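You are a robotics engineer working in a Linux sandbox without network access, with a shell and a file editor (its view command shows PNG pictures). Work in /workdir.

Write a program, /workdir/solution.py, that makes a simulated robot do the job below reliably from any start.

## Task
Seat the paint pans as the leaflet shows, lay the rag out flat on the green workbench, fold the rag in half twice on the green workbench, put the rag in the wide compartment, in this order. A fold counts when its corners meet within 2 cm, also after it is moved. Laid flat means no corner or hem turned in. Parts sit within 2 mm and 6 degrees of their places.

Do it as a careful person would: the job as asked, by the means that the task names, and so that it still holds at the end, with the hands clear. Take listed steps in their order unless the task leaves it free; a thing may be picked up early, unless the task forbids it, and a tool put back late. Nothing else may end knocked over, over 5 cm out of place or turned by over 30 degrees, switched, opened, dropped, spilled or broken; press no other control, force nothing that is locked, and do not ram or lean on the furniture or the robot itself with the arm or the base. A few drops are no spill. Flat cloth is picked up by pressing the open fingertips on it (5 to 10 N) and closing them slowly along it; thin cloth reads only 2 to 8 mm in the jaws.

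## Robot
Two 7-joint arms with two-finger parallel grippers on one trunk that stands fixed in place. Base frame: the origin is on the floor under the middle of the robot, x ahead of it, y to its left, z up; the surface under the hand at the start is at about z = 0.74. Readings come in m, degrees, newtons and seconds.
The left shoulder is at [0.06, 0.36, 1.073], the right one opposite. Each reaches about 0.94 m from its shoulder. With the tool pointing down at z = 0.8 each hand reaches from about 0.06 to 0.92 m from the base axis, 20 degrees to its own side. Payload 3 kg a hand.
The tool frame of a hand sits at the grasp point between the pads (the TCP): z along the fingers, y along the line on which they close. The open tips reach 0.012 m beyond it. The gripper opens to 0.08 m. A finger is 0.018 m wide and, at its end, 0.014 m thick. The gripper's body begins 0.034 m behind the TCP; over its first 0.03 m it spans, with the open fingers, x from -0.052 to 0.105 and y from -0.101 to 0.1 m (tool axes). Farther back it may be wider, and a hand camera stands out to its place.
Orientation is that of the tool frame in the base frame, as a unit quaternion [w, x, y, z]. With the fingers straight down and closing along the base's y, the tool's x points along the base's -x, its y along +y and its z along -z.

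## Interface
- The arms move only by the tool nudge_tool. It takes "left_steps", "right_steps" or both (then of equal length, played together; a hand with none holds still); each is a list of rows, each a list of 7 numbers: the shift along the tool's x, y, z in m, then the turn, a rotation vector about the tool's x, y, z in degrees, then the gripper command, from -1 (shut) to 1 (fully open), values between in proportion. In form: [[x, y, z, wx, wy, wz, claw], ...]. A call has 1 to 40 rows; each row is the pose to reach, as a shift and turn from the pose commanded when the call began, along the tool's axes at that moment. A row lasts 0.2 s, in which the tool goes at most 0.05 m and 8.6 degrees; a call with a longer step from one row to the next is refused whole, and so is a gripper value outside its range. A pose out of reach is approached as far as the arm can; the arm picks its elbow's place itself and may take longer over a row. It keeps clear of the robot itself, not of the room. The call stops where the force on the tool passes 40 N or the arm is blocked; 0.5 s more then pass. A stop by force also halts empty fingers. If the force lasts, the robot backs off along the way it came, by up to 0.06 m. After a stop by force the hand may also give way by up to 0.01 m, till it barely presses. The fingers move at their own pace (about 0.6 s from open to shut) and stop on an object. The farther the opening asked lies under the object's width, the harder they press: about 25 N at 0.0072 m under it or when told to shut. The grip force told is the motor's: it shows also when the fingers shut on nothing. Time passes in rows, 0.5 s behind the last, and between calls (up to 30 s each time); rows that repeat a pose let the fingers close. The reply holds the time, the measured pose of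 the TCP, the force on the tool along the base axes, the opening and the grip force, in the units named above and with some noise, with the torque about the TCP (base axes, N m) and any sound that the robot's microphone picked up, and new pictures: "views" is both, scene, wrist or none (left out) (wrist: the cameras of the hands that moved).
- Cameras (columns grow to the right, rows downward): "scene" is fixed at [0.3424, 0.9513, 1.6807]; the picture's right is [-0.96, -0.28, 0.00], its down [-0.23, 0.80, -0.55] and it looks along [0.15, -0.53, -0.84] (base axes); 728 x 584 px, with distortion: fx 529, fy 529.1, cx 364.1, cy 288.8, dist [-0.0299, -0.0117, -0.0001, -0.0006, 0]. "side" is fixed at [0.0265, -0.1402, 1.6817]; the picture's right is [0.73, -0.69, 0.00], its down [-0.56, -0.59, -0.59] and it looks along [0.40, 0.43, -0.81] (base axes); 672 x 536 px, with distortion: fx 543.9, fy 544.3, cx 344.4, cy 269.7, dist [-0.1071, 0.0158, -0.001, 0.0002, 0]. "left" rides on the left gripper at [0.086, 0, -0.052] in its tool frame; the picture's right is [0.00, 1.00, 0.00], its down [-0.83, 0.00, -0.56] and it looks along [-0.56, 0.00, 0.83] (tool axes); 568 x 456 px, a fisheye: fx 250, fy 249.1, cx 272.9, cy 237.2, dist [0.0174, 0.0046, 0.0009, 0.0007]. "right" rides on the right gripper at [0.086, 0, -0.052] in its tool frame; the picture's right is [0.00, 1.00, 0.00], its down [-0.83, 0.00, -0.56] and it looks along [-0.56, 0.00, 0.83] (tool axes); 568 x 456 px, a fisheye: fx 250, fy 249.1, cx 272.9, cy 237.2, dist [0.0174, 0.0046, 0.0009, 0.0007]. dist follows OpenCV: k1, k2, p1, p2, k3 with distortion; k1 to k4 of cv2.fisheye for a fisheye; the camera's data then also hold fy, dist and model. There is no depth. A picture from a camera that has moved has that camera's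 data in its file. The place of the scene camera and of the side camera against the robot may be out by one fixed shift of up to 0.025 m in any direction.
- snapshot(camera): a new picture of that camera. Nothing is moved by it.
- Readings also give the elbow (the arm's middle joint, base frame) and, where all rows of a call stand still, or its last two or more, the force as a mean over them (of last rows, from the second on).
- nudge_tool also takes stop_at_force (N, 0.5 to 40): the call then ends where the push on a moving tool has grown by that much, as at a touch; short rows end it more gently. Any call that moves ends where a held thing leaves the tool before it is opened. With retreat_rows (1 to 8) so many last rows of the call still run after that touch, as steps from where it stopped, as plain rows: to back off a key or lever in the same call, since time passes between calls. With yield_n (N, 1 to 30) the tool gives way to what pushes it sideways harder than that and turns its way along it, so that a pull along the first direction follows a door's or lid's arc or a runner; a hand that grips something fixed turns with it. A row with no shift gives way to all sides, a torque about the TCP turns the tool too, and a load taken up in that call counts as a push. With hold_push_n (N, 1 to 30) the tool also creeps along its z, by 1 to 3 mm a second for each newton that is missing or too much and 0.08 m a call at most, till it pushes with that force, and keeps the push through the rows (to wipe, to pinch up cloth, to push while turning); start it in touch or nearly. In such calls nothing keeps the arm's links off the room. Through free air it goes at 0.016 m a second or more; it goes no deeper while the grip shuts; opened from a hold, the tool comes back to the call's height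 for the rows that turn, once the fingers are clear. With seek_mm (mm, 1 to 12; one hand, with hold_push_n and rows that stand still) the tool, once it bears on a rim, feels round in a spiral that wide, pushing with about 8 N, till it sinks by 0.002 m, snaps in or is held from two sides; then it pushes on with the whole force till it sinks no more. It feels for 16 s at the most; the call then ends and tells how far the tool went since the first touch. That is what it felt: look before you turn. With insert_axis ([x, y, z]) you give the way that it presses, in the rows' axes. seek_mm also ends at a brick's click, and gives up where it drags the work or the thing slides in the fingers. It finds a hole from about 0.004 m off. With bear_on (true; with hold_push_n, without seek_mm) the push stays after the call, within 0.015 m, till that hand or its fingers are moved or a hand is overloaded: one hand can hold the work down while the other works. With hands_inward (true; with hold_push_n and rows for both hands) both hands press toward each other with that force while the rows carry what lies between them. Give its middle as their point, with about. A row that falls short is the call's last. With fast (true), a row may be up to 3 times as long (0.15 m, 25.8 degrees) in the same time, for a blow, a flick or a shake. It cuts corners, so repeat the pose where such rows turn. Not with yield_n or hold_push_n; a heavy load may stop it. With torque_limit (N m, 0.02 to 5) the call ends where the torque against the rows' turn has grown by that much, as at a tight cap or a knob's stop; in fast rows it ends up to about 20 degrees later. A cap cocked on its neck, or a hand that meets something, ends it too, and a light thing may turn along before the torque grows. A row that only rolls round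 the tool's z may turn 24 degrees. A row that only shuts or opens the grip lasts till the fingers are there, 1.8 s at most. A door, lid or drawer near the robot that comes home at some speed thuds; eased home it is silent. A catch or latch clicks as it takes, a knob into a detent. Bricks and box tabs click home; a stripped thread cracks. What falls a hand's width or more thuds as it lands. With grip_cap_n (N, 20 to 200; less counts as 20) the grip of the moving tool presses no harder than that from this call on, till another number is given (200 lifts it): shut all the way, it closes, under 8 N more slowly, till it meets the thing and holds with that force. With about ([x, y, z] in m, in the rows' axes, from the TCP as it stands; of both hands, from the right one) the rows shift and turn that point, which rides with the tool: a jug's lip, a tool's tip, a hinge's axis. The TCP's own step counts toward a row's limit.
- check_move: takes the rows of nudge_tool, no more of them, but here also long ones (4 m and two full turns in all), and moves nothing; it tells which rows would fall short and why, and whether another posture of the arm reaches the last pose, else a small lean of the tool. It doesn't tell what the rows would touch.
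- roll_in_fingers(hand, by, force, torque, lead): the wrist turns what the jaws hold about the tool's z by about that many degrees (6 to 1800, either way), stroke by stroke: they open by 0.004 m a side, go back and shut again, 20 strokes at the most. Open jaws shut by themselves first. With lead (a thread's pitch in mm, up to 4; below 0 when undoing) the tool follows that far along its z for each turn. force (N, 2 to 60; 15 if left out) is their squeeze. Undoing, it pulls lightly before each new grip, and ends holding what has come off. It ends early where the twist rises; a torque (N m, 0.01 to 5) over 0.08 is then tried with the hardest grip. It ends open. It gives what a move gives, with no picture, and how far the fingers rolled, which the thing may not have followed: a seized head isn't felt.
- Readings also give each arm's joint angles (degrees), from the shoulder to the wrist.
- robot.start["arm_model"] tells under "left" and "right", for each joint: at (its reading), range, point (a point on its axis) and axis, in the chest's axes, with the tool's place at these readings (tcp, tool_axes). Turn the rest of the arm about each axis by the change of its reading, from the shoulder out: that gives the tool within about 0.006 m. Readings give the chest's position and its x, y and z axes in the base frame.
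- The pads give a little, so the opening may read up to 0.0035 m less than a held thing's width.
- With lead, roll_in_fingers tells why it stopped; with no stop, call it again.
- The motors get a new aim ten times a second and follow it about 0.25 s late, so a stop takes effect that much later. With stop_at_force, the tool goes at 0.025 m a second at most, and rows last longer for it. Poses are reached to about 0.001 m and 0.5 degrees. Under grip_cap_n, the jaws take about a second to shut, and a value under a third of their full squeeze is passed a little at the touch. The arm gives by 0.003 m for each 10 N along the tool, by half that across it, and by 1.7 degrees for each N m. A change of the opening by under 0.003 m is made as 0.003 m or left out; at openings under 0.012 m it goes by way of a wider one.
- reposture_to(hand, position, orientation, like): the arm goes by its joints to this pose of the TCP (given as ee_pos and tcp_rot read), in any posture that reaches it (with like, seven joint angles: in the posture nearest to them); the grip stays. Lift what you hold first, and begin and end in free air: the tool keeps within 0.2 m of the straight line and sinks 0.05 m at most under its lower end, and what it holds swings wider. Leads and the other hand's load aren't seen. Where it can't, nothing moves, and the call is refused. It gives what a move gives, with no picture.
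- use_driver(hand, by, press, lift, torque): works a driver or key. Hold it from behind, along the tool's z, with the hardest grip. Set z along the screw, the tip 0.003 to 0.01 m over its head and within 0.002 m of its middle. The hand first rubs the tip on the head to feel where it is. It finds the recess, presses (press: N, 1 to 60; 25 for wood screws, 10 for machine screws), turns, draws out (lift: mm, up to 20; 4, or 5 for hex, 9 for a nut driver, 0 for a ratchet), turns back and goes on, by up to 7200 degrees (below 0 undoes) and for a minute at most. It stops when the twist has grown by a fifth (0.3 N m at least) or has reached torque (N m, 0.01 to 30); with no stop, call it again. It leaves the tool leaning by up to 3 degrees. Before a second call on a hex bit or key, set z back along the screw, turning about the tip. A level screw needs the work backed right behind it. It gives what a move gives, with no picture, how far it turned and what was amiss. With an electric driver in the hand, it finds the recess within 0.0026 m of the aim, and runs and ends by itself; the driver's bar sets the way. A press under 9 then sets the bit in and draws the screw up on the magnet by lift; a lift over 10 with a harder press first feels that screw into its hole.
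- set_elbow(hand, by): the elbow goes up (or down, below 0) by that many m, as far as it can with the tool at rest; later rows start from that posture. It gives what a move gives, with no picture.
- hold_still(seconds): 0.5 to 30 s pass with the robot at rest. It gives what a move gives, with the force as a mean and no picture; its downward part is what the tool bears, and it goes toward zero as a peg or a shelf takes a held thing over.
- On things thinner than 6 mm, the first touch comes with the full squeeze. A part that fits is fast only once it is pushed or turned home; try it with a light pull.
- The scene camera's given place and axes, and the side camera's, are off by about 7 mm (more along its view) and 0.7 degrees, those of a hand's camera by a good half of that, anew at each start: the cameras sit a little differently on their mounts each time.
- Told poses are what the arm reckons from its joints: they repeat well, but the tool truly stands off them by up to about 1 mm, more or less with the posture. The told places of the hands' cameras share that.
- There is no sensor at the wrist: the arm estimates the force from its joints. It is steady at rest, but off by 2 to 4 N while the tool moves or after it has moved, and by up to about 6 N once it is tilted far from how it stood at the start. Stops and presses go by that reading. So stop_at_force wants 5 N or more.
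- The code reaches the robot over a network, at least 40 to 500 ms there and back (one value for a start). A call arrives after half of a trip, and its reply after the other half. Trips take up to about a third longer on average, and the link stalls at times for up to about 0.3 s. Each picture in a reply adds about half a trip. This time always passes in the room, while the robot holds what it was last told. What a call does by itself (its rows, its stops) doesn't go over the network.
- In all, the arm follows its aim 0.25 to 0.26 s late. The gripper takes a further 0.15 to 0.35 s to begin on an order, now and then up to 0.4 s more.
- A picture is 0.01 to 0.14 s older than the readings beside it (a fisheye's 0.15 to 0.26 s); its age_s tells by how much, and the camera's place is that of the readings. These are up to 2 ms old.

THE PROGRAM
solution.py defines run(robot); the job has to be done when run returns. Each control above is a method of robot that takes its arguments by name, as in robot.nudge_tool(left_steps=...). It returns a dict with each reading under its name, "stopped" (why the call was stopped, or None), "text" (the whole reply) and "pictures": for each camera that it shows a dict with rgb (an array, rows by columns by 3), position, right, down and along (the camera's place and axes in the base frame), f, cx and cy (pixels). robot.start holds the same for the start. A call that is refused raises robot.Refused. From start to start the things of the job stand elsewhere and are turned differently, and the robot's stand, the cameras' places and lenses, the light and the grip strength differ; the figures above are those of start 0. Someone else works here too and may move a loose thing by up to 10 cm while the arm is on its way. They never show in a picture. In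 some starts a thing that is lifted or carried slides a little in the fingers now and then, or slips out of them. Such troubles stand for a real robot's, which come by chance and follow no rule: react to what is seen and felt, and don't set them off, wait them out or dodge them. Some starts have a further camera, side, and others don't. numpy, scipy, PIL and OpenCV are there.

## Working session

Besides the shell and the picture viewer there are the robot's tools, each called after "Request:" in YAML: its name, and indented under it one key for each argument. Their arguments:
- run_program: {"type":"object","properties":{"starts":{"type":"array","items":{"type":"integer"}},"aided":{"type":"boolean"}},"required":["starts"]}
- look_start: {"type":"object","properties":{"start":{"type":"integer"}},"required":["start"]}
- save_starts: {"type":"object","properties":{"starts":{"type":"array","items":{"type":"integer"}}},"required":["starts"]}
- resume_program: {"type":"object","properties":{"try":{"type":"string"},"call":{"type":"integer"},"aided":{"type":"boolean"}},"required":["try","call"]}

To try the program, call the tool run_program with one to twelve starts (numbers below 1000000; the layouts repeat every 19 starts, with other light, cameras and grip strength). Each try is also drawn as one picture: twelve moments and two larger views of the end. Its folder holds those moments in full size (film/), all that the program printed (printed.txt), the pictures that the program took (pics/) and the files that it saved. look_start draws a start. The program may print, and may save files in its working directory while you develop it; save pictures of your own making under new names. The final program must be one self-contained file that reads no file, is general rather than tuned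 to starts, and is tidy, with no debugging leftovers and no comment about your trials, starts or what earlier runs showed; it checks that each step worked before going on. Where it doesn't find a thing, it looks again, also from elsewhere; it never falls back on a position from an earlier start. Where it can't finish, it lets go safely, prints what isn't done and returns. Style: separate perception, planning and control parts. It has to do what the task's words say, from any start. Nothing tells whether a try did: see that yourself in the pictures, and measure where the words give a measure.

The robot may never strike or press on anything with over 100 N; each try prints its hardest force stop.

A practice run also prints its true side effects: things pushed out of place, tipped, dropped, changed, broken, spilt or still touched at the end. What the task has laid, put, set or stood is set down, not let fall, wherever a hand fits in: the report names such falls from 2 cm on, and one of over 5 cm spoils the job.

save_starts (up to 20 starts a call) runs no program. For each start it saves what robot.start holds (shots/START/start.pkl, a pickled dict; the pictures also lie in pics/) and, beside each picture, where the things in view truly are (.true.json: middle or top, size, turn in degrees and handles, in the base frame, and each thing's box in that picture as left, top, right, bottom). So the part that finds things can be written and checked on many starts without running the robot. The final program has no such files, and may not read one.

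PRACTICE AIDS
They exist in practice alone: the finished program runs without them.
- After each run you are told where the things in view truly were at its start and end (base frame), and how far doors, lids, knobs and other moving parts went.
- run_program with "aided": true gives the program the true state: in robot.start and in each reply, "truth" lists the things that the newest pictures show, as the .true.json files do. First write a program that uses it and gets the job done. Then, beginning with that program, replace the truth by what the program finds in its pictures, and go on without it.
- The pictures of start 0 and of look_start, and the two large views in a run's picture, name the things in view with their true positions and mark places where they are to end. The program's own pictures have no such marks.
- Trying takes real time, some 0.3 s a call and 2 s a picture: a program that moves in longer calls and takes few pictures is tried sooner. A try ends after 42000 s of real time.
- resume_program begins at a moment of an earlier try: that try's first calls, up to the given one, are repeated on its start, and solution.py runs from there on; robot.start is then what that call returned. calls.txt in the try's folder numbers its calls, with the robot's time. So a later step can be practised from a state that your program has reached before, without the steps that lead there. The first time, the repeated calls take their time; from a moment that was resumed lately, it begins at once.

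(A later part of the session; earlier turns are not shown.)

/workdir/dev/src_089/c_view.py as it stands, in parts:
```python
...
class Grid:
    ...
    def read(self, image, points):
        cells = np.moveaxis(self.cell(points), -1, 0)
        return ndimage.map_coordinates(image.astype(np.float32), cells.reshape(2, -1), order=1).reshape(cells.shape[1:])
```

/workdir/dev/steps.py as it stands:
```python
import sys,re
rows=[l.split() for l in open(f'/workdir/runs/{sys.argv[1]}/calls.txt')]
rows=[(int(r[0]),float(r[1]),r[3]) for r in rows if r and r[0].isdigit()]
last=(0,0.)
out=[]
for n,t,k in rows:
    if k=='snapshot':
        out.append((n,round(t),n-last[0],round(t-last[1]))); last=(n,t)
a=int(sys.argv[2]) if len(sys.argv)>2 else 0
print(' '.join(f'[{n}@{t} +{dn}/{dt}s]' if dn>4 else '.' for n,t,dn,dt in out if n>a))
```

```bash
cd /workdir; cat > dev/gaps.py <<'E'
import numpy as np,sys,ast
for k,c in ast.literal_eval(sys.stdin.read()).items():
    c=np.array(c); d=np.linalg.norm(c[:,None]-c[None],axis=2); d2=np.linalg.norm(c[:,None,:2]-c[None,:,:2],axis=2)
    print(k,round(d.max()*1000,1),'plan',round(d2.max()*1000,1))
E
python dev/gaps.py <<'E'
{140:[[0.49, 0.698, 0.764], [0.492, 0.706, 0.763], [0.496, 0.712, 0.758], [0.497, 0.711, 0.756]],
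141:[[0.438, 0.668, 0.756], [0.44, 0.665, 0.758], [0.44, 0.669, 0.759], [0.445, 0.667, 0.761]],
142:[[0.449, 0.762, 0.758], [0.449, 0.761, 0.756], [0.451, 0.762, 0.765], [0.446, 0.759, 0.759]],
143:[[0.49, 0.707, 0.758], [0.49, 0.708, 0.756], [0.495, 0.709, 0.759], [0.529, 0.659, 0.758]],
144:[[0.489, 0.705, 0.756], [0.495, 0.7, 0.756], [0.49, 0.692, 0.756], [0.494, 0.706, 0.764]],
146:[[0.45, 0.75, 0.77], [0.447, 0.746, 0.77], [0.444, 0.752, 0.76], [0.449, 0.756, 0.756]],
147:[[0.46, 0.821, 0.764], [0.461, 0.819, 0.758], [0.464, 0.819, 0.756], [0.467, 0.816, 0.765]],
148:[[0.502, 0.707, 0.758], [0.515, 0.692, 0.759], [0.505, 0.706, 0.76], [0.504, 0.709, 0.756]],
150:[[0.542, 0.764, 0.758], [0.538, 0.757, 0.758], [0.539, 0.756, 0.762], [0.544, 0.764, 0.756]],
151:[[0.449, 0.761, 0.765], [0.446, 0.76, 0.756], [0.446, 0.76, 0.759], [0.449, 0.763, 0.761]]}
E
for s in 143 145 148 149; do ls runs/089_start$s/pics | wc -l; done; python dev/steps.py 089_start143 200; python dev/steps.py 089_start145 0; cat dev/rounds.py; cat src/m_pans.py
```

```text
140 16.8 plan 15.2
141 8.7 plan 7.1
142 9.3 plan 5.8
143 62.7 plan 62.6
144 16.6 plan 14.6
146 17.3 plan 10.2
147 9.9 plan 8.6
148 20.5 plan 20.2
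150 11.2 plan 9.4
151 9.5 plan 4.2
138
410
484
598
[202@297 +9/10s] . [210@311 +6/9s] [219@320 +9/10s] . . . . . [244@380 +15/46s] . [261@429 +15/46s] [276@471 +15/42s] . [290@510 +12/36s] . [303@538 +11/25s] [310@553 +7/15s] [316@571 +6/18s] [321@581 +5/10s] . . . [336@622 +9/26s] [350@663 +14/41s] . .
. . . . . . . . . . . . . . . . . [43@84 +6/10s] [52@95 +9/11s] . . . . . . . . . . . . . . . . . [97@172 +11/17s] [103@182 +6/10s] [112@192 +9/10s] . [120@206 +6/10s] [129@217 +9/10s] . . . . . . . . . . . . [166@281 +11/16s] [172@291 +6/10s] [179@300 +7/8s] . [187@316 +6/11s] [196@326 +9/10s] . [204@340 +6/10s] [213@350 +9/10s] . [221@360 +6/8s] [230@371 +9/10s] . [238@386 +6/10s] [247@396 +9/11s] . . . . . . . . . . . . . . . . . . . . . . . . . . . . . . . . . . . . . . . . . . . . . . . . . . . . . . . . . . . . . . . . . . . . . . . . . . . . . . . . . . . . . . . . . . . . . . . . . . . . . . . . . . . . . . . . . . . . . . . . . . . . . . . . . . . .
# rounds.py RUN:START ... : per round: strip, pad before/after tamp, slanted close-up, stowed close-up
exec(open('/workdir/dev/lib.py').read())
rows=[]
for k in sys.argv[1:]:
    fs=sorted(glob.glob(rundir(k)+'/pics/*_left.png'),key=lambda f:int(f.split('/')[-1].split('_')[0]))[40:]
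    V=[View(loadpic(f),Mount()) for f in fs]; H=[v.camera.origin[2]-.74 for v in V]; N=[int(f.split('/')[-1].split('_')[0]) for f in fs]
    def top(i,half=.11):
        v=V[i]; g=Grid(v.camera.origin,.2,.744,.002); m=largest_patch(warmth(v.colours(g.points()))>.05) if 0 else None
        im=bgr(v.colours(Grid(v.camera.origin,half,.744,half/110).points())); return cv2.resize(im,(220,220))
    def close(i): return cv2.resize(cv2.imread(fs[i])[170:330,200:360],(220,220),interpolation=cv2.INTER_CUBIC)
    for i in range(3,len(V)):
        if abs(H[i]-.3)<.02 and abs(H[i-1]-.33)<.012 and V[i].camera.origin[1]<.3:
            j=i
            while j+1<len(V) and abs(H[j+1]-.3)<.02 and V[j+1].camera.origin[1]<.3: j+=1
            r=[top(i-2,.19),top(i,.13),top(j,.13)]
            has=j+1<len(V) and H[j+1]<.2
            r.append(close(j+1) if has else np.zeros((220,220,3),np.uint8))
            st=[q for q in range(j+3,min(j+12,len(V))) if H[q]<.2 and V[q].camera.origin[1]>.4] if has and j+3<len(V) and V[j+3].camera.origin[1]>.3 else []
            r.append(close(st[0]) if st else np.zeros((220,220,3),np.uint8))
            im=np.ascontiguousarray(np.hstack(r)); cv2.putText(im,f'{k} {N[i]}',(4,16),0,.55,(0,255,255),2); rows.append(im)
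montage(rows,'v/a.png',2,.85)


# ======================================================================================
# Control: seating the pans
# ======================================================================================

class PanWork:
    """Finds the tray and the pans, and seats each pan in the well behind the swatch of its colour."""

    LOOKOUTS = ((0.52, 0.48), (0.60, 0.55), (0.45, 0.35), (0.45, 0.70), (0.35, 0.55))
    # Looks over the paint set, ever farther afield: x and y on the tray, turn, pitch, distance.
    SWEEPS = ([(-0.17, y, 0, 20, 0.2) for y in (-0.02, 0.12, 0.26)],
              [(0.02, y, 0, 15, 0.22) for y in (0.21, 0.0)] + [(-0.17, y, -60, 20, 0.24) for y in (0.05, 0.22)],
              [(x, y, 0, 20, 0.24) for y in (0.42, -0.2) for x in (-0.17, 0.02)])
    FINGERTIP_GAP = 0.0022

    def __init__(self, arms, hand):
        self.arms, self.hand = arms, hand
        self.tray = None
        self.board = None
        self.palette = None
        self.pans = {}
        self.seated = set()

    def run(self):
        self.locate_tray()
        self.survey()
        self.seat_all()

    def seat_all(self):
        """Seats pans till a look at the tray shows all of them in their places."""
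        for _ in range(4):
            for well in range(len(WELLS)):
                if well not in self.seated:
                    self.seat(well)
            self.inspect_tray()
            if len(self.seated) == len(WELLS):
                return
            self.turn_up()
        raise Unfinished(f"{len(WELLS) - len(self.seated)} of the pans are not seated")

    # Moving and looking.

    @property
    def well_yaw(self):
        """The yaw at which the hand closes along the wells."""
        return wrapped(self.tray.yaw - 90, -45, 180)

    def travel(self, goal):
        """Goes to a pose by way of a height that clears everything in the paint set."""
        arms, hand = self.arms, self.hand
        for attempt in range(2):
            now = arms.pose(hand)
            safe = self.tray.origin[2] + 0.042 + 0.0005 * max(length(now.lean), length(goal.lean))
            far = length((goal.position - now.position)[:2]) > 0.025 or abs(goal.yaw - now.yaw) > 15
            if attempt or far and arms.is_wound(hand):
                open_air = arms.shoulders[hand][:2] + 0.42 * unit((self.tray.origin - arms.shoulders[hand])[:2])
                arms.unwind(hand, Pose(at_height(open_air, safe + 0.1), float(np.clip(goal.yaw, -60, 60))))
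                now, far = arms.pose(hand), True
            path = [now.at(max(now.position[2], safe)), goal.at(max(goal.position[2], safe))] if far else []
            arms.go(hand, *path, goal, rest=2)
            if "left the tool" in (arms.reading["stopped"] or ""):
                return False
            if arms.is_at(hand, goal):
                return True
        return False

    def view_from(self, pose):
        self.travel(pose)
        return self.arms.look(self.hand)

    def locate_tray(self):
        """Finds the tray, and calibrates the hand's camera on its swatches."""
        for x, y in self.LOOKOUTS * 2:
            lookout = Pose(np.array([x, y, BENCH_GUESS + 0.28]), 0.0, (3.0, 0.0), MAX_OPENING)
            self.arms.go(self.hand, self.arms.pose(self.hand).at(lookout.position[2] + 0.02), lookout, rest=3)
            views = [self.arms.look(self.hand)]
            rough = find_tray(views[0], BENCH_GUESS - BENCH_LEVEL)
            self.tray = rough and fit_tray(views[0], rough, (0.005, 0.003))
            if self.tray is None:
                continue
            middle = self.tray.to_base([0.012, 0.0, 0.0])
            for turn, pitch in ((170, 12), (90, 18), (0, 26), (0, 0)):
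                views.append(self.view_from(viewpoint(middle, self.well_yaw + turn, pitch, 0.175)))
            tray = calibrate_on_tray(views, self.tray)
            if tray is not None:
                self.tray, self.board, self.palette = tray, tray, Palette(views[1:], tray)
                return
        raise Unfinished("the tray of the paint set was not found")

    def track_tray(self, view):
        """Follows the box, which stands loose on its board. Tells whether this view bore it out."""
        tray = fit_tray(view, self.tray)
        if tray is not None:
            self.tray = tray
            return True
        for turn, distance in ((90, 0.22), (0, 0.3), (140, 0.3)):
            view = self.view_from(viewpoint(self.tray.origin, self.well_yaw + turn, 18, distance, None))
            rough = find_tray(view, self.tray.origin[2])
            tray = None if rough is None else fit_tray(view, rough, (0.006, 0.005, 0.003, 0.0015))
            if tray is not None:
                self.tray = tray
                return False
        raise Unfinished("the tray of the paint set was lost from sight")

    def sight_tray(self):
        """Looks where the tray stands now."""
        self.track_tray(self.view_from(viewpoint(self.tray.origin, self.well_yaw + 90, 18, 0.22)))
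        return self.tray

    def sweep(self, spots):
        """Looks at these spots in turn, giving each view with its target."""
        for x, y, turn, pitch, distance in spots:
            target = self.tray.to_base([x, y, 0.0])
            yield self.view_from(viewpoint(target, self.well_yaw + 90 + turn, pitch, distance)), target

    def find_tipped(self):
        """Looks for a pan that lies on its side or upside down. Gives the frame of its top face and its size, or None."""
        near, middle, far = self.SWEEPS
        known = [seat_frame(self.tray, well).origin for well in self.seated]
        for view, target in self.sweep(middle + near + [(-0.1, y, -90, 28, 0.2) for y in (-0.04, 0.1, 0.24)] + far):
            for frame, _ in spot_tipped_pans(view, self.tray, target, 0.17):
                if any(length((frame.origin - place)[:2]) < 0.012 for place in known):
                    continue
                known.append(frame.origin)
                views = [self.view_from(viewpoint(frame.origin, self.well_yaw + turn, pitch, 0.16))
                         for turn, pitch in ((0, 15), (0, 28), (90, 28), (90, 15), (170, 18))]
                tipped = place_tipped_pan(views, self.tray, frame.origin)
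                if tipped is not None:
                    return tipped
        return None

    def survey(self, wanted=None):
        """Looks over the board for the loose pans, and farther afield while some are missing."""
        wanted = set(range(len(WELLS))) - self.seated if wanted is None else {wanted}
        sightings = []
        for spots in self.SWEEPS:
            for view, target in self.sweep(spots):
                sightings += spot_pans(view, self.tray, target, 0.17)
            self.pans = self.named(sightings)
            if wanted <= set(self.pans):
                return

    def named(self, sightings):
        """The frames of the loose pans among the sightings, by the index of their well."""
        seats = [seat_frame(self.tray, well).origin for well in self.seated]
        loose = [s for s in sightings if all(length(s.frame.origin - seat) > 0.006 for seat in seats)
                 and not (is_over_tray(s.frame, self.tray) and self.palette.is_wood(s.colour))]
        pans = name_pans(loose, self.palette, sorted(set(range(len(WELLS))) - self.seated))
        return {well: settled(pan) for well, pan in pans.items()}

    def inspect_tray(self):
        """Checks all wells from above, and from close by those that leave a doubt."""
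        seated = set()
        for x in (-0.016, 0.086):
            view = self.view_from(viewpoint(self.tray.to_base([x, 0.0, 0.0]), self.well_yaw, 26, 0.16))
            if self.track_tray(view):
                seated |= {well for well in range(len(WELLS)) if self.shows_seated(view, well)}
        self.seated = seated | {well for well in sorted(self.seated - seated) if self.inspect_well(well)}

    def inspect_well(self, well):
        """Tells whether the right pan sits in a well; notes where the pans about it lie if not."""
        for turn, pitch, distance in ((0, 18, 0.14), (90, 22, 0.16), (0, 28, 0.17)):
            seat = seat_frame(self.tray, well).origin
            view = self.view_from(viewpoint(seat, self.well_yaw + turn, pitch, distance, None))
            if not self.track_tray(view):
                continue
            if self.shows_seated(view, well):
                return True
            self.seated.discard(well)
            seen = self.named(spot_pans(view, self.tray, seat, 0.1))
            self.pans.update(seen)
            if well in seen and seen[well].origin[2] > seat[2] + 0.002:
                break
        return False

    def shows_seated(self, view, well):
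        pan = fit_pan(view, seat_frame(self.tray, well), (0.002, 0.0015, 0.0015))
        if pan is None or not is_seated(pan, self.tray, well):
            return False
        colour = patch_colour(view, pan, PAINT_HALF)
        return self.palette.distance(colour, well) < 32 and not self.palette.is_wood(colour)

    # Handling.

    def seat(self, well):
        for _ in range(7):
            if well not in self.pans:
                self.survey(well)
            if well not in self.pans:
                break
            index = self.choose_pan(well)
            grasp, held = self.pick(index)
            if held is None:
                continue
            if index != well or not grasp.direct:
                self.park(index, held)
            elif self.insert(well, held):
                self.seated.add(well)
                self.pans.pop(well, None)
                return

    def obstacles(self, but=None):
        others = [pan for k, pan in self.pans.items() if k != but] + [seat_frame(self.tray, k) for k in self.seated]
        return set_blocks(self.tray, self.board) + [pan_block(pan) for pan in others]

    def grasp_for(self, index, barred=(), favoured=None):
        return plan_pan_grasp(self.pans[index], self.obstacles(index), self.arms.shoulders[self.hand], self.well_yaw + 70, barred, favoured)

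    def choose_pan(self, well):
        """The pan for this well if there is room to take it, else a neighbour that is in its way."""
        distances = {k: length(pan.origin - self.pans[well].origin) for k, pan in self.pans.items()}
        for index in sorted(distances, key=distances.get):
            grasp = self.grasp_for(index) if distances[index] < 0.065 else None
            if grasp is not None and grasp.room > 0.0015:
                return index
        return well

    def approach(self, index):
        """Hovers over a pan and looks at it till the planned grasp is borne out. Gives it, or None."""
        arms, hand = self.arms, self.hand
        barred, looked_from = [], None
        for _ in range(6):
            grasp = self.grasp_for(index, barred, looked_from)
            if grasp is None:
                break
            hover = grasp.pose.backed(0.045)
            if looked_from is not None and arms.is_at(hand, hover, 0.015, 7):
                return grasp
            if not self.travel(hover):
                barred.append(hover)
                continue
            seen = self.named(spot_pans(arms.look(hand), self.tray, self.pans[index].origin, 0.1))
            if index not in seen:
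                above = viewpoint(self.pans[index].origin, self.well_yaw + 90, 25, 0.18)
                seen = self.named(spot_pans(self.view_from(above), self.tray, self.pans[index].origin, 0.15))
            if index not in seen:
                break
            self.pans.update(seen)
            looked_from = hover
        del self.pans[index]
        return None

    def pick(self, index):
        """Takes a pan. Gives the grasp and the pan's frame in the tool, which is None after a miss."""
        grasp = self.approach(index)
        return grasp, grasp and self.take(grasp, self.pans.pop(index))

    def take(self, grasp, pan):
        """Grips a pan from just over it and lifts it. Gives its frame in the tool, or None after a miss."""
        arms, hand = self.arms, self.hand
        arms.go(hand, grasp.pose.backed(0.03), grasp.pose.backed(0.015), rest=1)
        if arms.go(hand, grasp.pose, step=0.005, stop_at_force=9):
            arms.grip([hand], 0.0)
            if abs(arms.width(hand) - grasp.width + 0.001) < 0.003:
                held = arms.pose(hand).frame.inverse().carrying(pan)
                arms.go(hand, grasp.pose.backed(0.03).opened(0.0), step=0.02)
                return replace(held, origin=held.origin * [1, 0, 1])
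            arms.grip([hand], grasp.pose.opening)
        arms.go(hand, grasp.pose.backed(0.045), step=0.02)
        return None

    def turn_up(self):
        """Rolls a pan that has tipped over from face to face, always the same way, till its paint is on top."""
        arms, hand = self.arms, self.hand
        for _ in range(7):
            tipped = self.find_tipped()
            if tipped is None:
                return
            pan, size = tipped
            grasp = plan_pan_grasp(pan, self.obstacles(), arms.shoulders[hand], self.well_yaw + 70,
                                   favoured=rolling_start(pan, self.well_yaw), size=size)
            held = self.take(grasp, pan) if grasp and self.travel(grasp.pose.backed(0.045)) else None
            pose = held and plan_roll(held, size, self.tray, self.well_yaw)
            if pose and self.carry(pose.shifted(UP * 0.03)):
                arms.go(hand, pose, step=0.005, stop_at_force=9)
                self.let_go()
            view, target = next(self.sweep(self.SWEEPS[1]))
            self.pans = self.named(spot_pans(view, self.tray, target, 0.17))
            if self.pans:
                return

    def carry(self, goal):
        """Brings the held pan to a pose. Tells whether it is still between the fingers."""
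        self.travel(goal)
        if self.arms.width(self.hand) > 0.01:
            return True
        self.pans.clear()
        return False

    def let_go(self):
        arms, hand = self.arms, self.hand
        arms.grip([hand], max(arms.width(hand), 0.03) + 0.008)
        arms.go(hand, arms.pose(hand).backed(0.03), step=0.015)

    def park(self, index, held):
        """Sets a pan down in the wide compartment, where there is room to take it by its ends."""
        goal = parking_frame(self.tray, self.pans.values())
        if abs(held.axes[1, 1]) > 0.7:
            goal = goal.moved(np.zeros(3), UP * 90)
        pose = parking_pose(held, goal, self.well_yaw)
        if self.carry(pose.shifted(UP * 0.03)):
            self.arms.go(self.hand, pose.shifted(UP * 0.008), step=0.02)
            self.arms.go(self.hand, pose, step=0.004, stop_at_force=7)
            self.pans[index] = goal
            self.let_go()

    def insert(self, well, held):
        """Lowers the held pan into its well, lets go, and tells whether it sits there."""
        arms, hand = self.arms, self.hand
        for attempt in range(4):
            if not self.carry(carrying_pose(held, seat_frame(self.tray, well), self.well_yaw).shifted(UP * 0.04)):
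                return False
            view = arms.look(hand)
            sag = measure_sag(view, arms.pose(hand).frame.carrying(held))
            if sag > 0.0012:
                held = held.moved(-UP * sag)
            if self.track_tray(view) and self.lower_into(well, held, feel=attempt > 0):
                break
        self.let_go()
        return self.inspect_well(well)

    def lower_into(self, well, held, feel):
        """Goes down as far as the fingers allow, feeling for the well if asked to. Tells whether the pan is in."""
        arms, hand = self.arms, self.hand
        pose = carrying_pose(held, seat_frame(self.tray, well), self.well_yaw)
        rim = pose.position[2] - FLOOR_LEVEL
        lowest = pose.position[2] + max(0.001, self.tray.origin[2] + self.FINGERTIP_GAP - fingertip_height(pose))
        inside = max(lowest + 0.0008, rim - 0.0022)
        arms.go(hand, pose.at(rim + 0.01), step=0.02, rest=1)
        for height in (0.005, 0.003, 0.002):
            arms.slide(hand, at_height(pose.position, rim + height), rest=1)
            if length((arms.pose(hand).position - pose.position)[:2]) < 0.0003:
                break
        arms.slide(hand, at_height(pose.position, lowest), step=0.003, stop_at_force=7)
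        if not feel or arms.pose(hand).position[2] < inside:
            return arms.pose(hand).position[2] < inside
        arms.grip([hand], 0.0, hold_push_n=5, seek_mm=3)
        place = arms.pose(hand).position
        arms.slide(hand, at_height(place, max(lowest, place[2] + 0.001)))
        return place[2] < inside
```

```bash
cd /workdir; ls; wc -l src/*.py; cat src/d_paint.py
```

```text
build.sh
closeups.py
corners.py
crop.py
dev
go.sh
last.py
lefts.py
looks.py
montage.py
pics
rawlooks.py
res.sh
runs
shots
show.py
solution.py
src
start0
v
    57 src/a_head.py
   125 src/b_geometry.py
    92 src/c_view.py
   262 src/d_paint.py
   234 src/e_rag.py
    62 src/f_tips.py
   182 src/g_plan_paint.py
   290 src/h_plan_rag.py
   187 src/i_plan_fold.py
   131 src/k_arms.py
   341 src/m_pans.py
   226 src/n_rag.py
   231 src/o_rag_work.py
    44 src/z_job.py
  2464 total


# ======================================================================================
# Perception: the tray and the pans
# ======================================================================================

BLOOM = 0.17  # pixels by which a pale area spreads into a dark one


def patch_colour(view, frame, half):
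    spots = np.array([[a * half[0], b * half[1], 0.0] for a, b in product(np.linspace(-0.6, 0.6, 5), repeat=2)])
    return np.median(view.colours(frame.to_base(spots)), axis=0)


def trace_rectangle(view, frame, half, reach, counts):
    """Finds where a coloured rectangle meets its pale border, within reach of where it is expected.

    Gives a row for each edge point: its pixel, its outward normal, and metres per pixel there.
    """
    inside = patch_colour(view, frame, half)
    weights = np.array([0.3, 0.59, 0.11])
    if inside @ weights > 110:
        weights = np.clip(inside.max() + 10 - inside, 1, None)
        weights = weights / weights.sum()
    offsets = np.linspace(-reach, reach, 61)
    step = offsets[1] - offsets[0]
    found = []
    for axis, side in product((0, 1), (1, -1)):
        normal, along = side * np.eye(3)[axis], np.eye(3)[1 - axis]
        feet = half[axis] * normal + np.linspace(-1, 1, counts[axis])[:, None] * (half[1 - axis] - 0.003) * along
        lines = feet[:, None] + offsets[:, None] * normal
        shade = np.mean([view.colours(frame.to_base(lines + s * along)) for s in (-0.0007, 0, 0.0007)], 0) @ weights
        ends = view.project(frame.to_base(lines[len(lines) // 2, [0, -1]]))
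        scale = 2 * reach / max(length(ends[1] - ends[0]), 1.0)
        slope = ndimage.gaussian_filter1d(shade, 0.7 * scale / step, order=1, mode="nearest") * scale / step
        for foot, values, rise, seen in zip(feet, shade, slope, view.shows(frame.to_base(feet))):
            peaks = np.flatnonzero((rise[1:-1] > rise[:-2]) & (rise[1:-1] >= rise[2:])
                                   & (rise[1:-1] > max(5.0, 0.5 * rise.max()))) + 1
            if not seen or not len(peaks):
                continue
            contrast = values - inside @ weights
            if abs(contrast[:peaks[0]]).min() < 30 and contrast[peaks[0]:].max() > 28:
                before, peak, after = rise[peaks[0] - 1:peaks[0] + 2]
                offset = offsets[peaks[0]] + step * (before - after) / (2 * (before - 2 * peak + after))
                edge = foot + (offset + BLOOM * scale) * normal
                found.append([*view.project(frame.to_base(edge)), *normal[:2], scale])
    return np.array(found).reshape(-1, 5)


def edge_errors(view, edges, frame, half, middles=0.0):
    """How many pixels the edge points lie outside rectangles with these middles in the frame."""
    local = (view.on_plane(edges[:, :2], frame) - middles)[:, :2]
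    return ((local * edges[:, 2:4]).sum(1) - abs(edges[:, 2:4]) @ half) / edges[:, 4]


def find_tray(view, z, near=None):
    """Looks for the pattern of wells and swatches, near a frame if one is given. Gives the tray's rough frame, or None."""
    grid = Grid(view.camera.origin, 0.42, z, 0.002) if near is None else Grid(near.to_base([0.03, 0, 0]), 0.168, z, 0.002)
    points = grid.points()
    pale = cv2.GaussianBlur(view.colours(points).min(-1) * view.shows(points), (0, 0), 1.0)
    stamp = Grid((0.0, 0.0), 0.14, 0.0, grid.step)
    middle = at_height((TRAY_LOW + TRAY_HIGH) / 2, 0.0)
    best_score, best = 0.55 if near is None else 0.35, None
    for yaw in range(-180, 180, 5) if near is None else [near.yaw]:
        local = (stamp.points() @ turned(UP * yaw) + middle)[..., None, :2]
        dark = ((abs(local - WELLS[:, :2]) < WELL_HALF).all(-1) | (abs(local - SWATCHES[:, :2]) < SWATCH_HALF).all(-1))
        mask = ((local[..., 0, :] > TRAY_LOW) & (local[..., 0, :] < TRAY_HIGH)).all(-1)
        pattern = cv2.GaussianBlur((~dark.any(-1)).astype(np.float32), (0, 0), 1.0)
        scores = cv2.matchTemplate(pale, pattern, cv2.TM_CCOEFF_NORMED, mask=mask.astype(np.float32))
        scores[~(abs(scores) <= 1.0)] = 0.0
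        cell = np.array(np.unravel_index(scores.argmax(), scores.shape))
        if scores.max() > best_score:
            best_score = scores.max()
            best = Frame.level(grid.place(cell + stamp.cell((0.0, 0.0))), yaw).moved(-middle)
    return best


def trace_swatches(view, tray, reach):
    """The edge points of all swatches, and for each the middle of its swatch."""
    edges = [trace_rectangle(view, tray.moved(middle), SWATCH_HALF, reach, (5, 3)) for middle in SWATCHES]
    return view, np.concatenate(edges), np.repeat(SWATCHES, [len(e) for e in edges], axis=0)


def fit_traces(traces, tray, tolerance, calibrate=False):
    """Fits the tray's frame to traced swatches. Gives it, and how many points of each trace agree with it.

    With calibrate, the error of the camera's mount is fitted along with it.
    """
    mount = traces[0][0].mount

    def placed(change):
        return tray.moved(change[:3], UP * change[3])

    def errors(change):
        if calibrate:
            mount.error = change[4:]
        return [edge_errors(view, edges, placed(change), SWATCH_HALF, middles) for view, edges, middles in traces]

    scales = np.array([0.001] * 3 + [0.3] + ([0.001] * 3 + [0.3] * 3 if calibrate else []))
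    start = np.concatenate([np.zeros(4), mount.error if calibrate else []])
    change = least_squares(lambda change: np.concatenate([*errors(change), change / scales / 20]), start,
                           x_scale=scales, loss="cauchy", f_scale=tolerance).x
    return placed(change), [np.sum(abs(part) < 0.8) for part in errors(change)]


def fit_tray(view, tray, reaches=(0.005, 0.003, 0.0015)):
    """Refines the tray's frame in one view. Gives None where the swatches don't bear it out."""
    for reach in reaches:
        tray, (agreeing,) = fit_traces([trace_swatches(view, tray, reach)], tray, 300 * reach)
    return tray if agreeing >= 50 else None


def calibrate_on_tray(views, tray):
    """Fits the camera's mount and the tray's frame to views from all round. Gives None unless they all agree."""
    traces = []
    for view in views:
        rough = find_tray(view, tray.origin[2], tray)
        own = rough and fit_tray(view, rough, (0.005, 0.003))
        if own:
            traces.append(trace_swatches(view, own, 0.003))
    if len(traces) < len(views) - 1:
        return None
    tray, _ = fit_traces(traces, tray, 20.0, calibrate=True)
    for tolerance in (0.9, 0.45):
        tray, agreeing = fit_traces([trace_swatches(view, tray, 0.003) for view in views], tray, tolerance, calibrate=True)
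    return tray if min(agreeing) >= 90 else None


def colour_distance(seen, swatch):
    """How unlike a swatch a colour is, allowing for other brightness and for white glare."""
    seen, swatch = (np.clip(seen, 1, None) / 255) ** 2.2, (np.clip(swatch, 1, None) / 255) ** 2.2
    gains, glares = np.meshgrid(np.linspace(-0.7, 0.9, 17), np.linspace(-0.1, 0.7, 33))
    model = np.exp(gains)[..., None] * swatch + (glares * abs(glares))[..., None]
    misfit = np.linalg.norm(np.clip(model, 0, None) ** (1 / 2.2) - seen ** (1 / 2.2), axis=-1) * 255
    return float(np.sqrt(misfit ** 2 + (18 * gains) ** 2 + (35 * glares) ** 2).min())


class Palette:
    """The colours of the swatches, and that of the wooden floor that shows in an empty well."""

    def __init__(self, views, tray):
        colours = np.array([[patch_colour(view, tray.moved(middle), SWATCH_HALF) for view in views] for middle in SWATCHES])
        odd = np.linalg.norm(colours - np.median(colours, axis=1, keepdims=True), axis=-1) > 45
        self.swatches = colours[np.arange(len(colours)), (colours.min(-1) + 255 * odd).argmin(1)]
        self.wood = np.median([patch_colour(view, tray.moved(at_height(well, FLOOR_LEVEL)), 0.8 * PAINT_HALF)
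                               for view in views for well in WELLS], axis=0)

    def distance(self, colour, well):
        return colour_distance(colour, self.swatches[well])

    def is_wood(self, colour):
        likest = min(self.swatches, key=lambda swatch: colour_distance(colour, swatch))
        return (colour_distance(colour, self.wood) < 14
                and length(unit(colour) - unit(self.wood)) < length(unit(colour) - unit(likest)))


@dataclass(frozen=True)
class Sighting:
    """A pan as one picture shows it."""
    frame: Frame
    colour: np.ndarray
    distance: float


def fit_pan(view, frame, reaches=(0.005, 0.003, 0.0015, 0.0015), half=PAINT_HALF):
    """Fits the frame of a pan's top to the edges of its paint. Gives None where there is none."""
    freedom = np.array([0.02, 0.02, 0.01, 25, 25, 20])
    change = np.zeros(6)

    def errors(trial):
        return edge_errors(view, edges, frame.moved(trial[:3], trial[3:]), half)

    for reach in reaches:
        edges = trace_rectangle(view, frame.moved(change[:3], change[3:]), half, reach, (9, 13))
        if len(edges) < 20:
            return None
        change = least_squares(lambda trial: np.concatenate([errors(trial), 0.6 * trial / freedom]), change,
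                               x_scale=freedom, loss="cauchy", f_scale=300 * reach).x
    _, counts = np.unique(edges[abs(errors(change)) < 0.7, 2:4], axis=0, return_counts=True)
    if len(counts) < 4 or counts.min() < 3 or counts.sum() < 28:
        return None
    return frame.moved(change[:3], change[3:])


def measure_sag(view, pan):
    """How far a pan that is held by its ends has slid down from this frame, by its nearest edge."""
    edges = trace_rectangle(view, pan, PAINT_HALF, 0.009, (1, 13))
    near = edges[edges[:, 3] * pan.to_local(view.camera.origin)[1] > 0]
    if len(near) < 6:
        return 0.0
    sags = np.arange(-0.002, 0.008, 0.0001)
    misfits = [abs(np.median(edge_errors(view, near, pan.moved(-UP * sag), PAINT_HALF))) for sag in sags]
    return float(sags[np.argmin(misfits)])


def even_rectangles(view, tray, middle, half, narrowest):
    """The frames of evenly coloured patches about a place that might be faces of pans."""
    grid = Grid(middle, half, tray.origin[2] + BOARD_LEVEL + PAN_SIZE[2], 0.0007)
    points = grid.points()
    image = view.colours(points)
    offsets = view.camera.origin - points
    steep = view.shows(points) & (np.linalg.norm(offsets[..., :2], axis=-1) < 1.5 * offsets[..., 2])
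    slope = np.max([ndimage.gaussian_gradient_magnitude(image[..., c], 1.2) for c in range(3)], axis=0)
    for limit in (7.0, 3.5):
        even = cv2.morphologyEx(((slope < limit) & steep).astype(np.uint8), cv2.MORPH_OPEN, np.ones((7, 7)))
        for outline in cv2.findContours(even, cv2.RETR_LIST, cv2.CHAIN_APPROX_SIMPLE)[0]:
            box = cv2.minAreaRect(outline[..., ::-1].astype(np.float32))
            short, long = np.sort(box[1]) * grid.step
            if narrowest < short < 0.031 and 0.026 < long < 0.052 and cv2.contourArea(outline) > 0.72 * np.prod(box[1]):
                yield Frame.level(grid.place(box[0]), box[2] + 90 * (box[1][1] > box[1][0]))


def spot_pans(view, tray, middle, half):
    """Finds the pans about a place: evenly coloured rectangles of their size in a pale border."""
    sightings = []
    for guess in even_rectangles(view, tray, middle, half, 0.011):
        if any(length((guess.origin - other.frame.origin)[:2]) < 0.018 for other in sightings):
            continue
        frame = fit_pan(view, guess)
        if frame is not None and frame.tilt < 45 and -0.016 < frame.origin[2] - guess.origin[2] < 0.025:
            sightings.append(Sighting(frame, patch_colour(view, frame, PAINT_HALF), length(frame.origin - view.camera.origin)))
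    return sightings


def spot_tipped_pans(view, tray, middle, half):
    """Finds pans that show a white face on top. Gives for each the frame of that face and the pan's size in it."""
    found, negative = [], view.negative()
    for guess in even_rectangles(view, tray, middle, half, 0.006):
        colour = patch_colour(view, guess, PAINT_HALF / 3)
        if colour.min() < max(90, 0.7 * colour.max()) or any(length((guess.origin - frame.origin)[:2]) < 0.02 for frame, _ in found):
            continue
        for size in (PAN_SIZE, PAN_SIZE[[0, 2, 1]]):
            ray = view.camera.origin - guess.origin
            frame = fit_pan(negative, guess.moved(guess.axes.T @ ray * (size[2] - PAN_SIZE[2]) / ray[2]), half=size[:2] / 2)
            if frame is not None and frame.tilt < 45 and -0.016 < frame.origin[2] - guess.origin[2] < 0.04:
                found.append((frame, size))
                break
    return found


def place_tipped_pan(views, tray, near):
    """The top face and the size of a tipped pan, placed where the lines of sight to it meet. None unless two views show it."""
    seen = [(frame, size, unit(frame.origin - view.camera.origin)) for view in views
            for frame, size in spot_tipped_pans(view, tray, near, 0.06) if length((frame.origin - near)[:2]) < 0.025]
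    if len(seen) < 2:
        return None
    weights = [np.eye(3) - 0.985 * np.outer(sight, sight) for _, _, sight in seen]
    middle = np.linalg.solve(sum(weights), sum(weight @ frame.origin for weight, (frame, _, _) in zip(weights, seen)))
    frame, size, _ = min(seen, key=lambda item: length(item[0].origin - middle))
    return Frame.level(middle, frame.yaw) if frame.tilt < 12 else replace(frame, origin=middle), size


def name_pans(sightings, palette, wells):
    """Pairs sightings with the swatches of these wells by colour. Gives the pans' frames by well."""
    nearest = []
    for sighting in sorted(sightings, key=lambda s: s.distance):
        if all(length((sighting.frame.origin - other.frame.origin)[:2]) > 0.02 for other in nearest):
            nearest.append(sighting)
    costs = np.array([[palette.distance(s.colour, well) for well in wells] for s in nearest])
    costs = costs.reshape(len(nearest), len(wells))
    pairs = zip(*linear_sum_assignment(np.minimum(costs, 32)))
    return {wells[column]: nearest[row].frame for row, column in pairs if costs[row, column] < 30}
```

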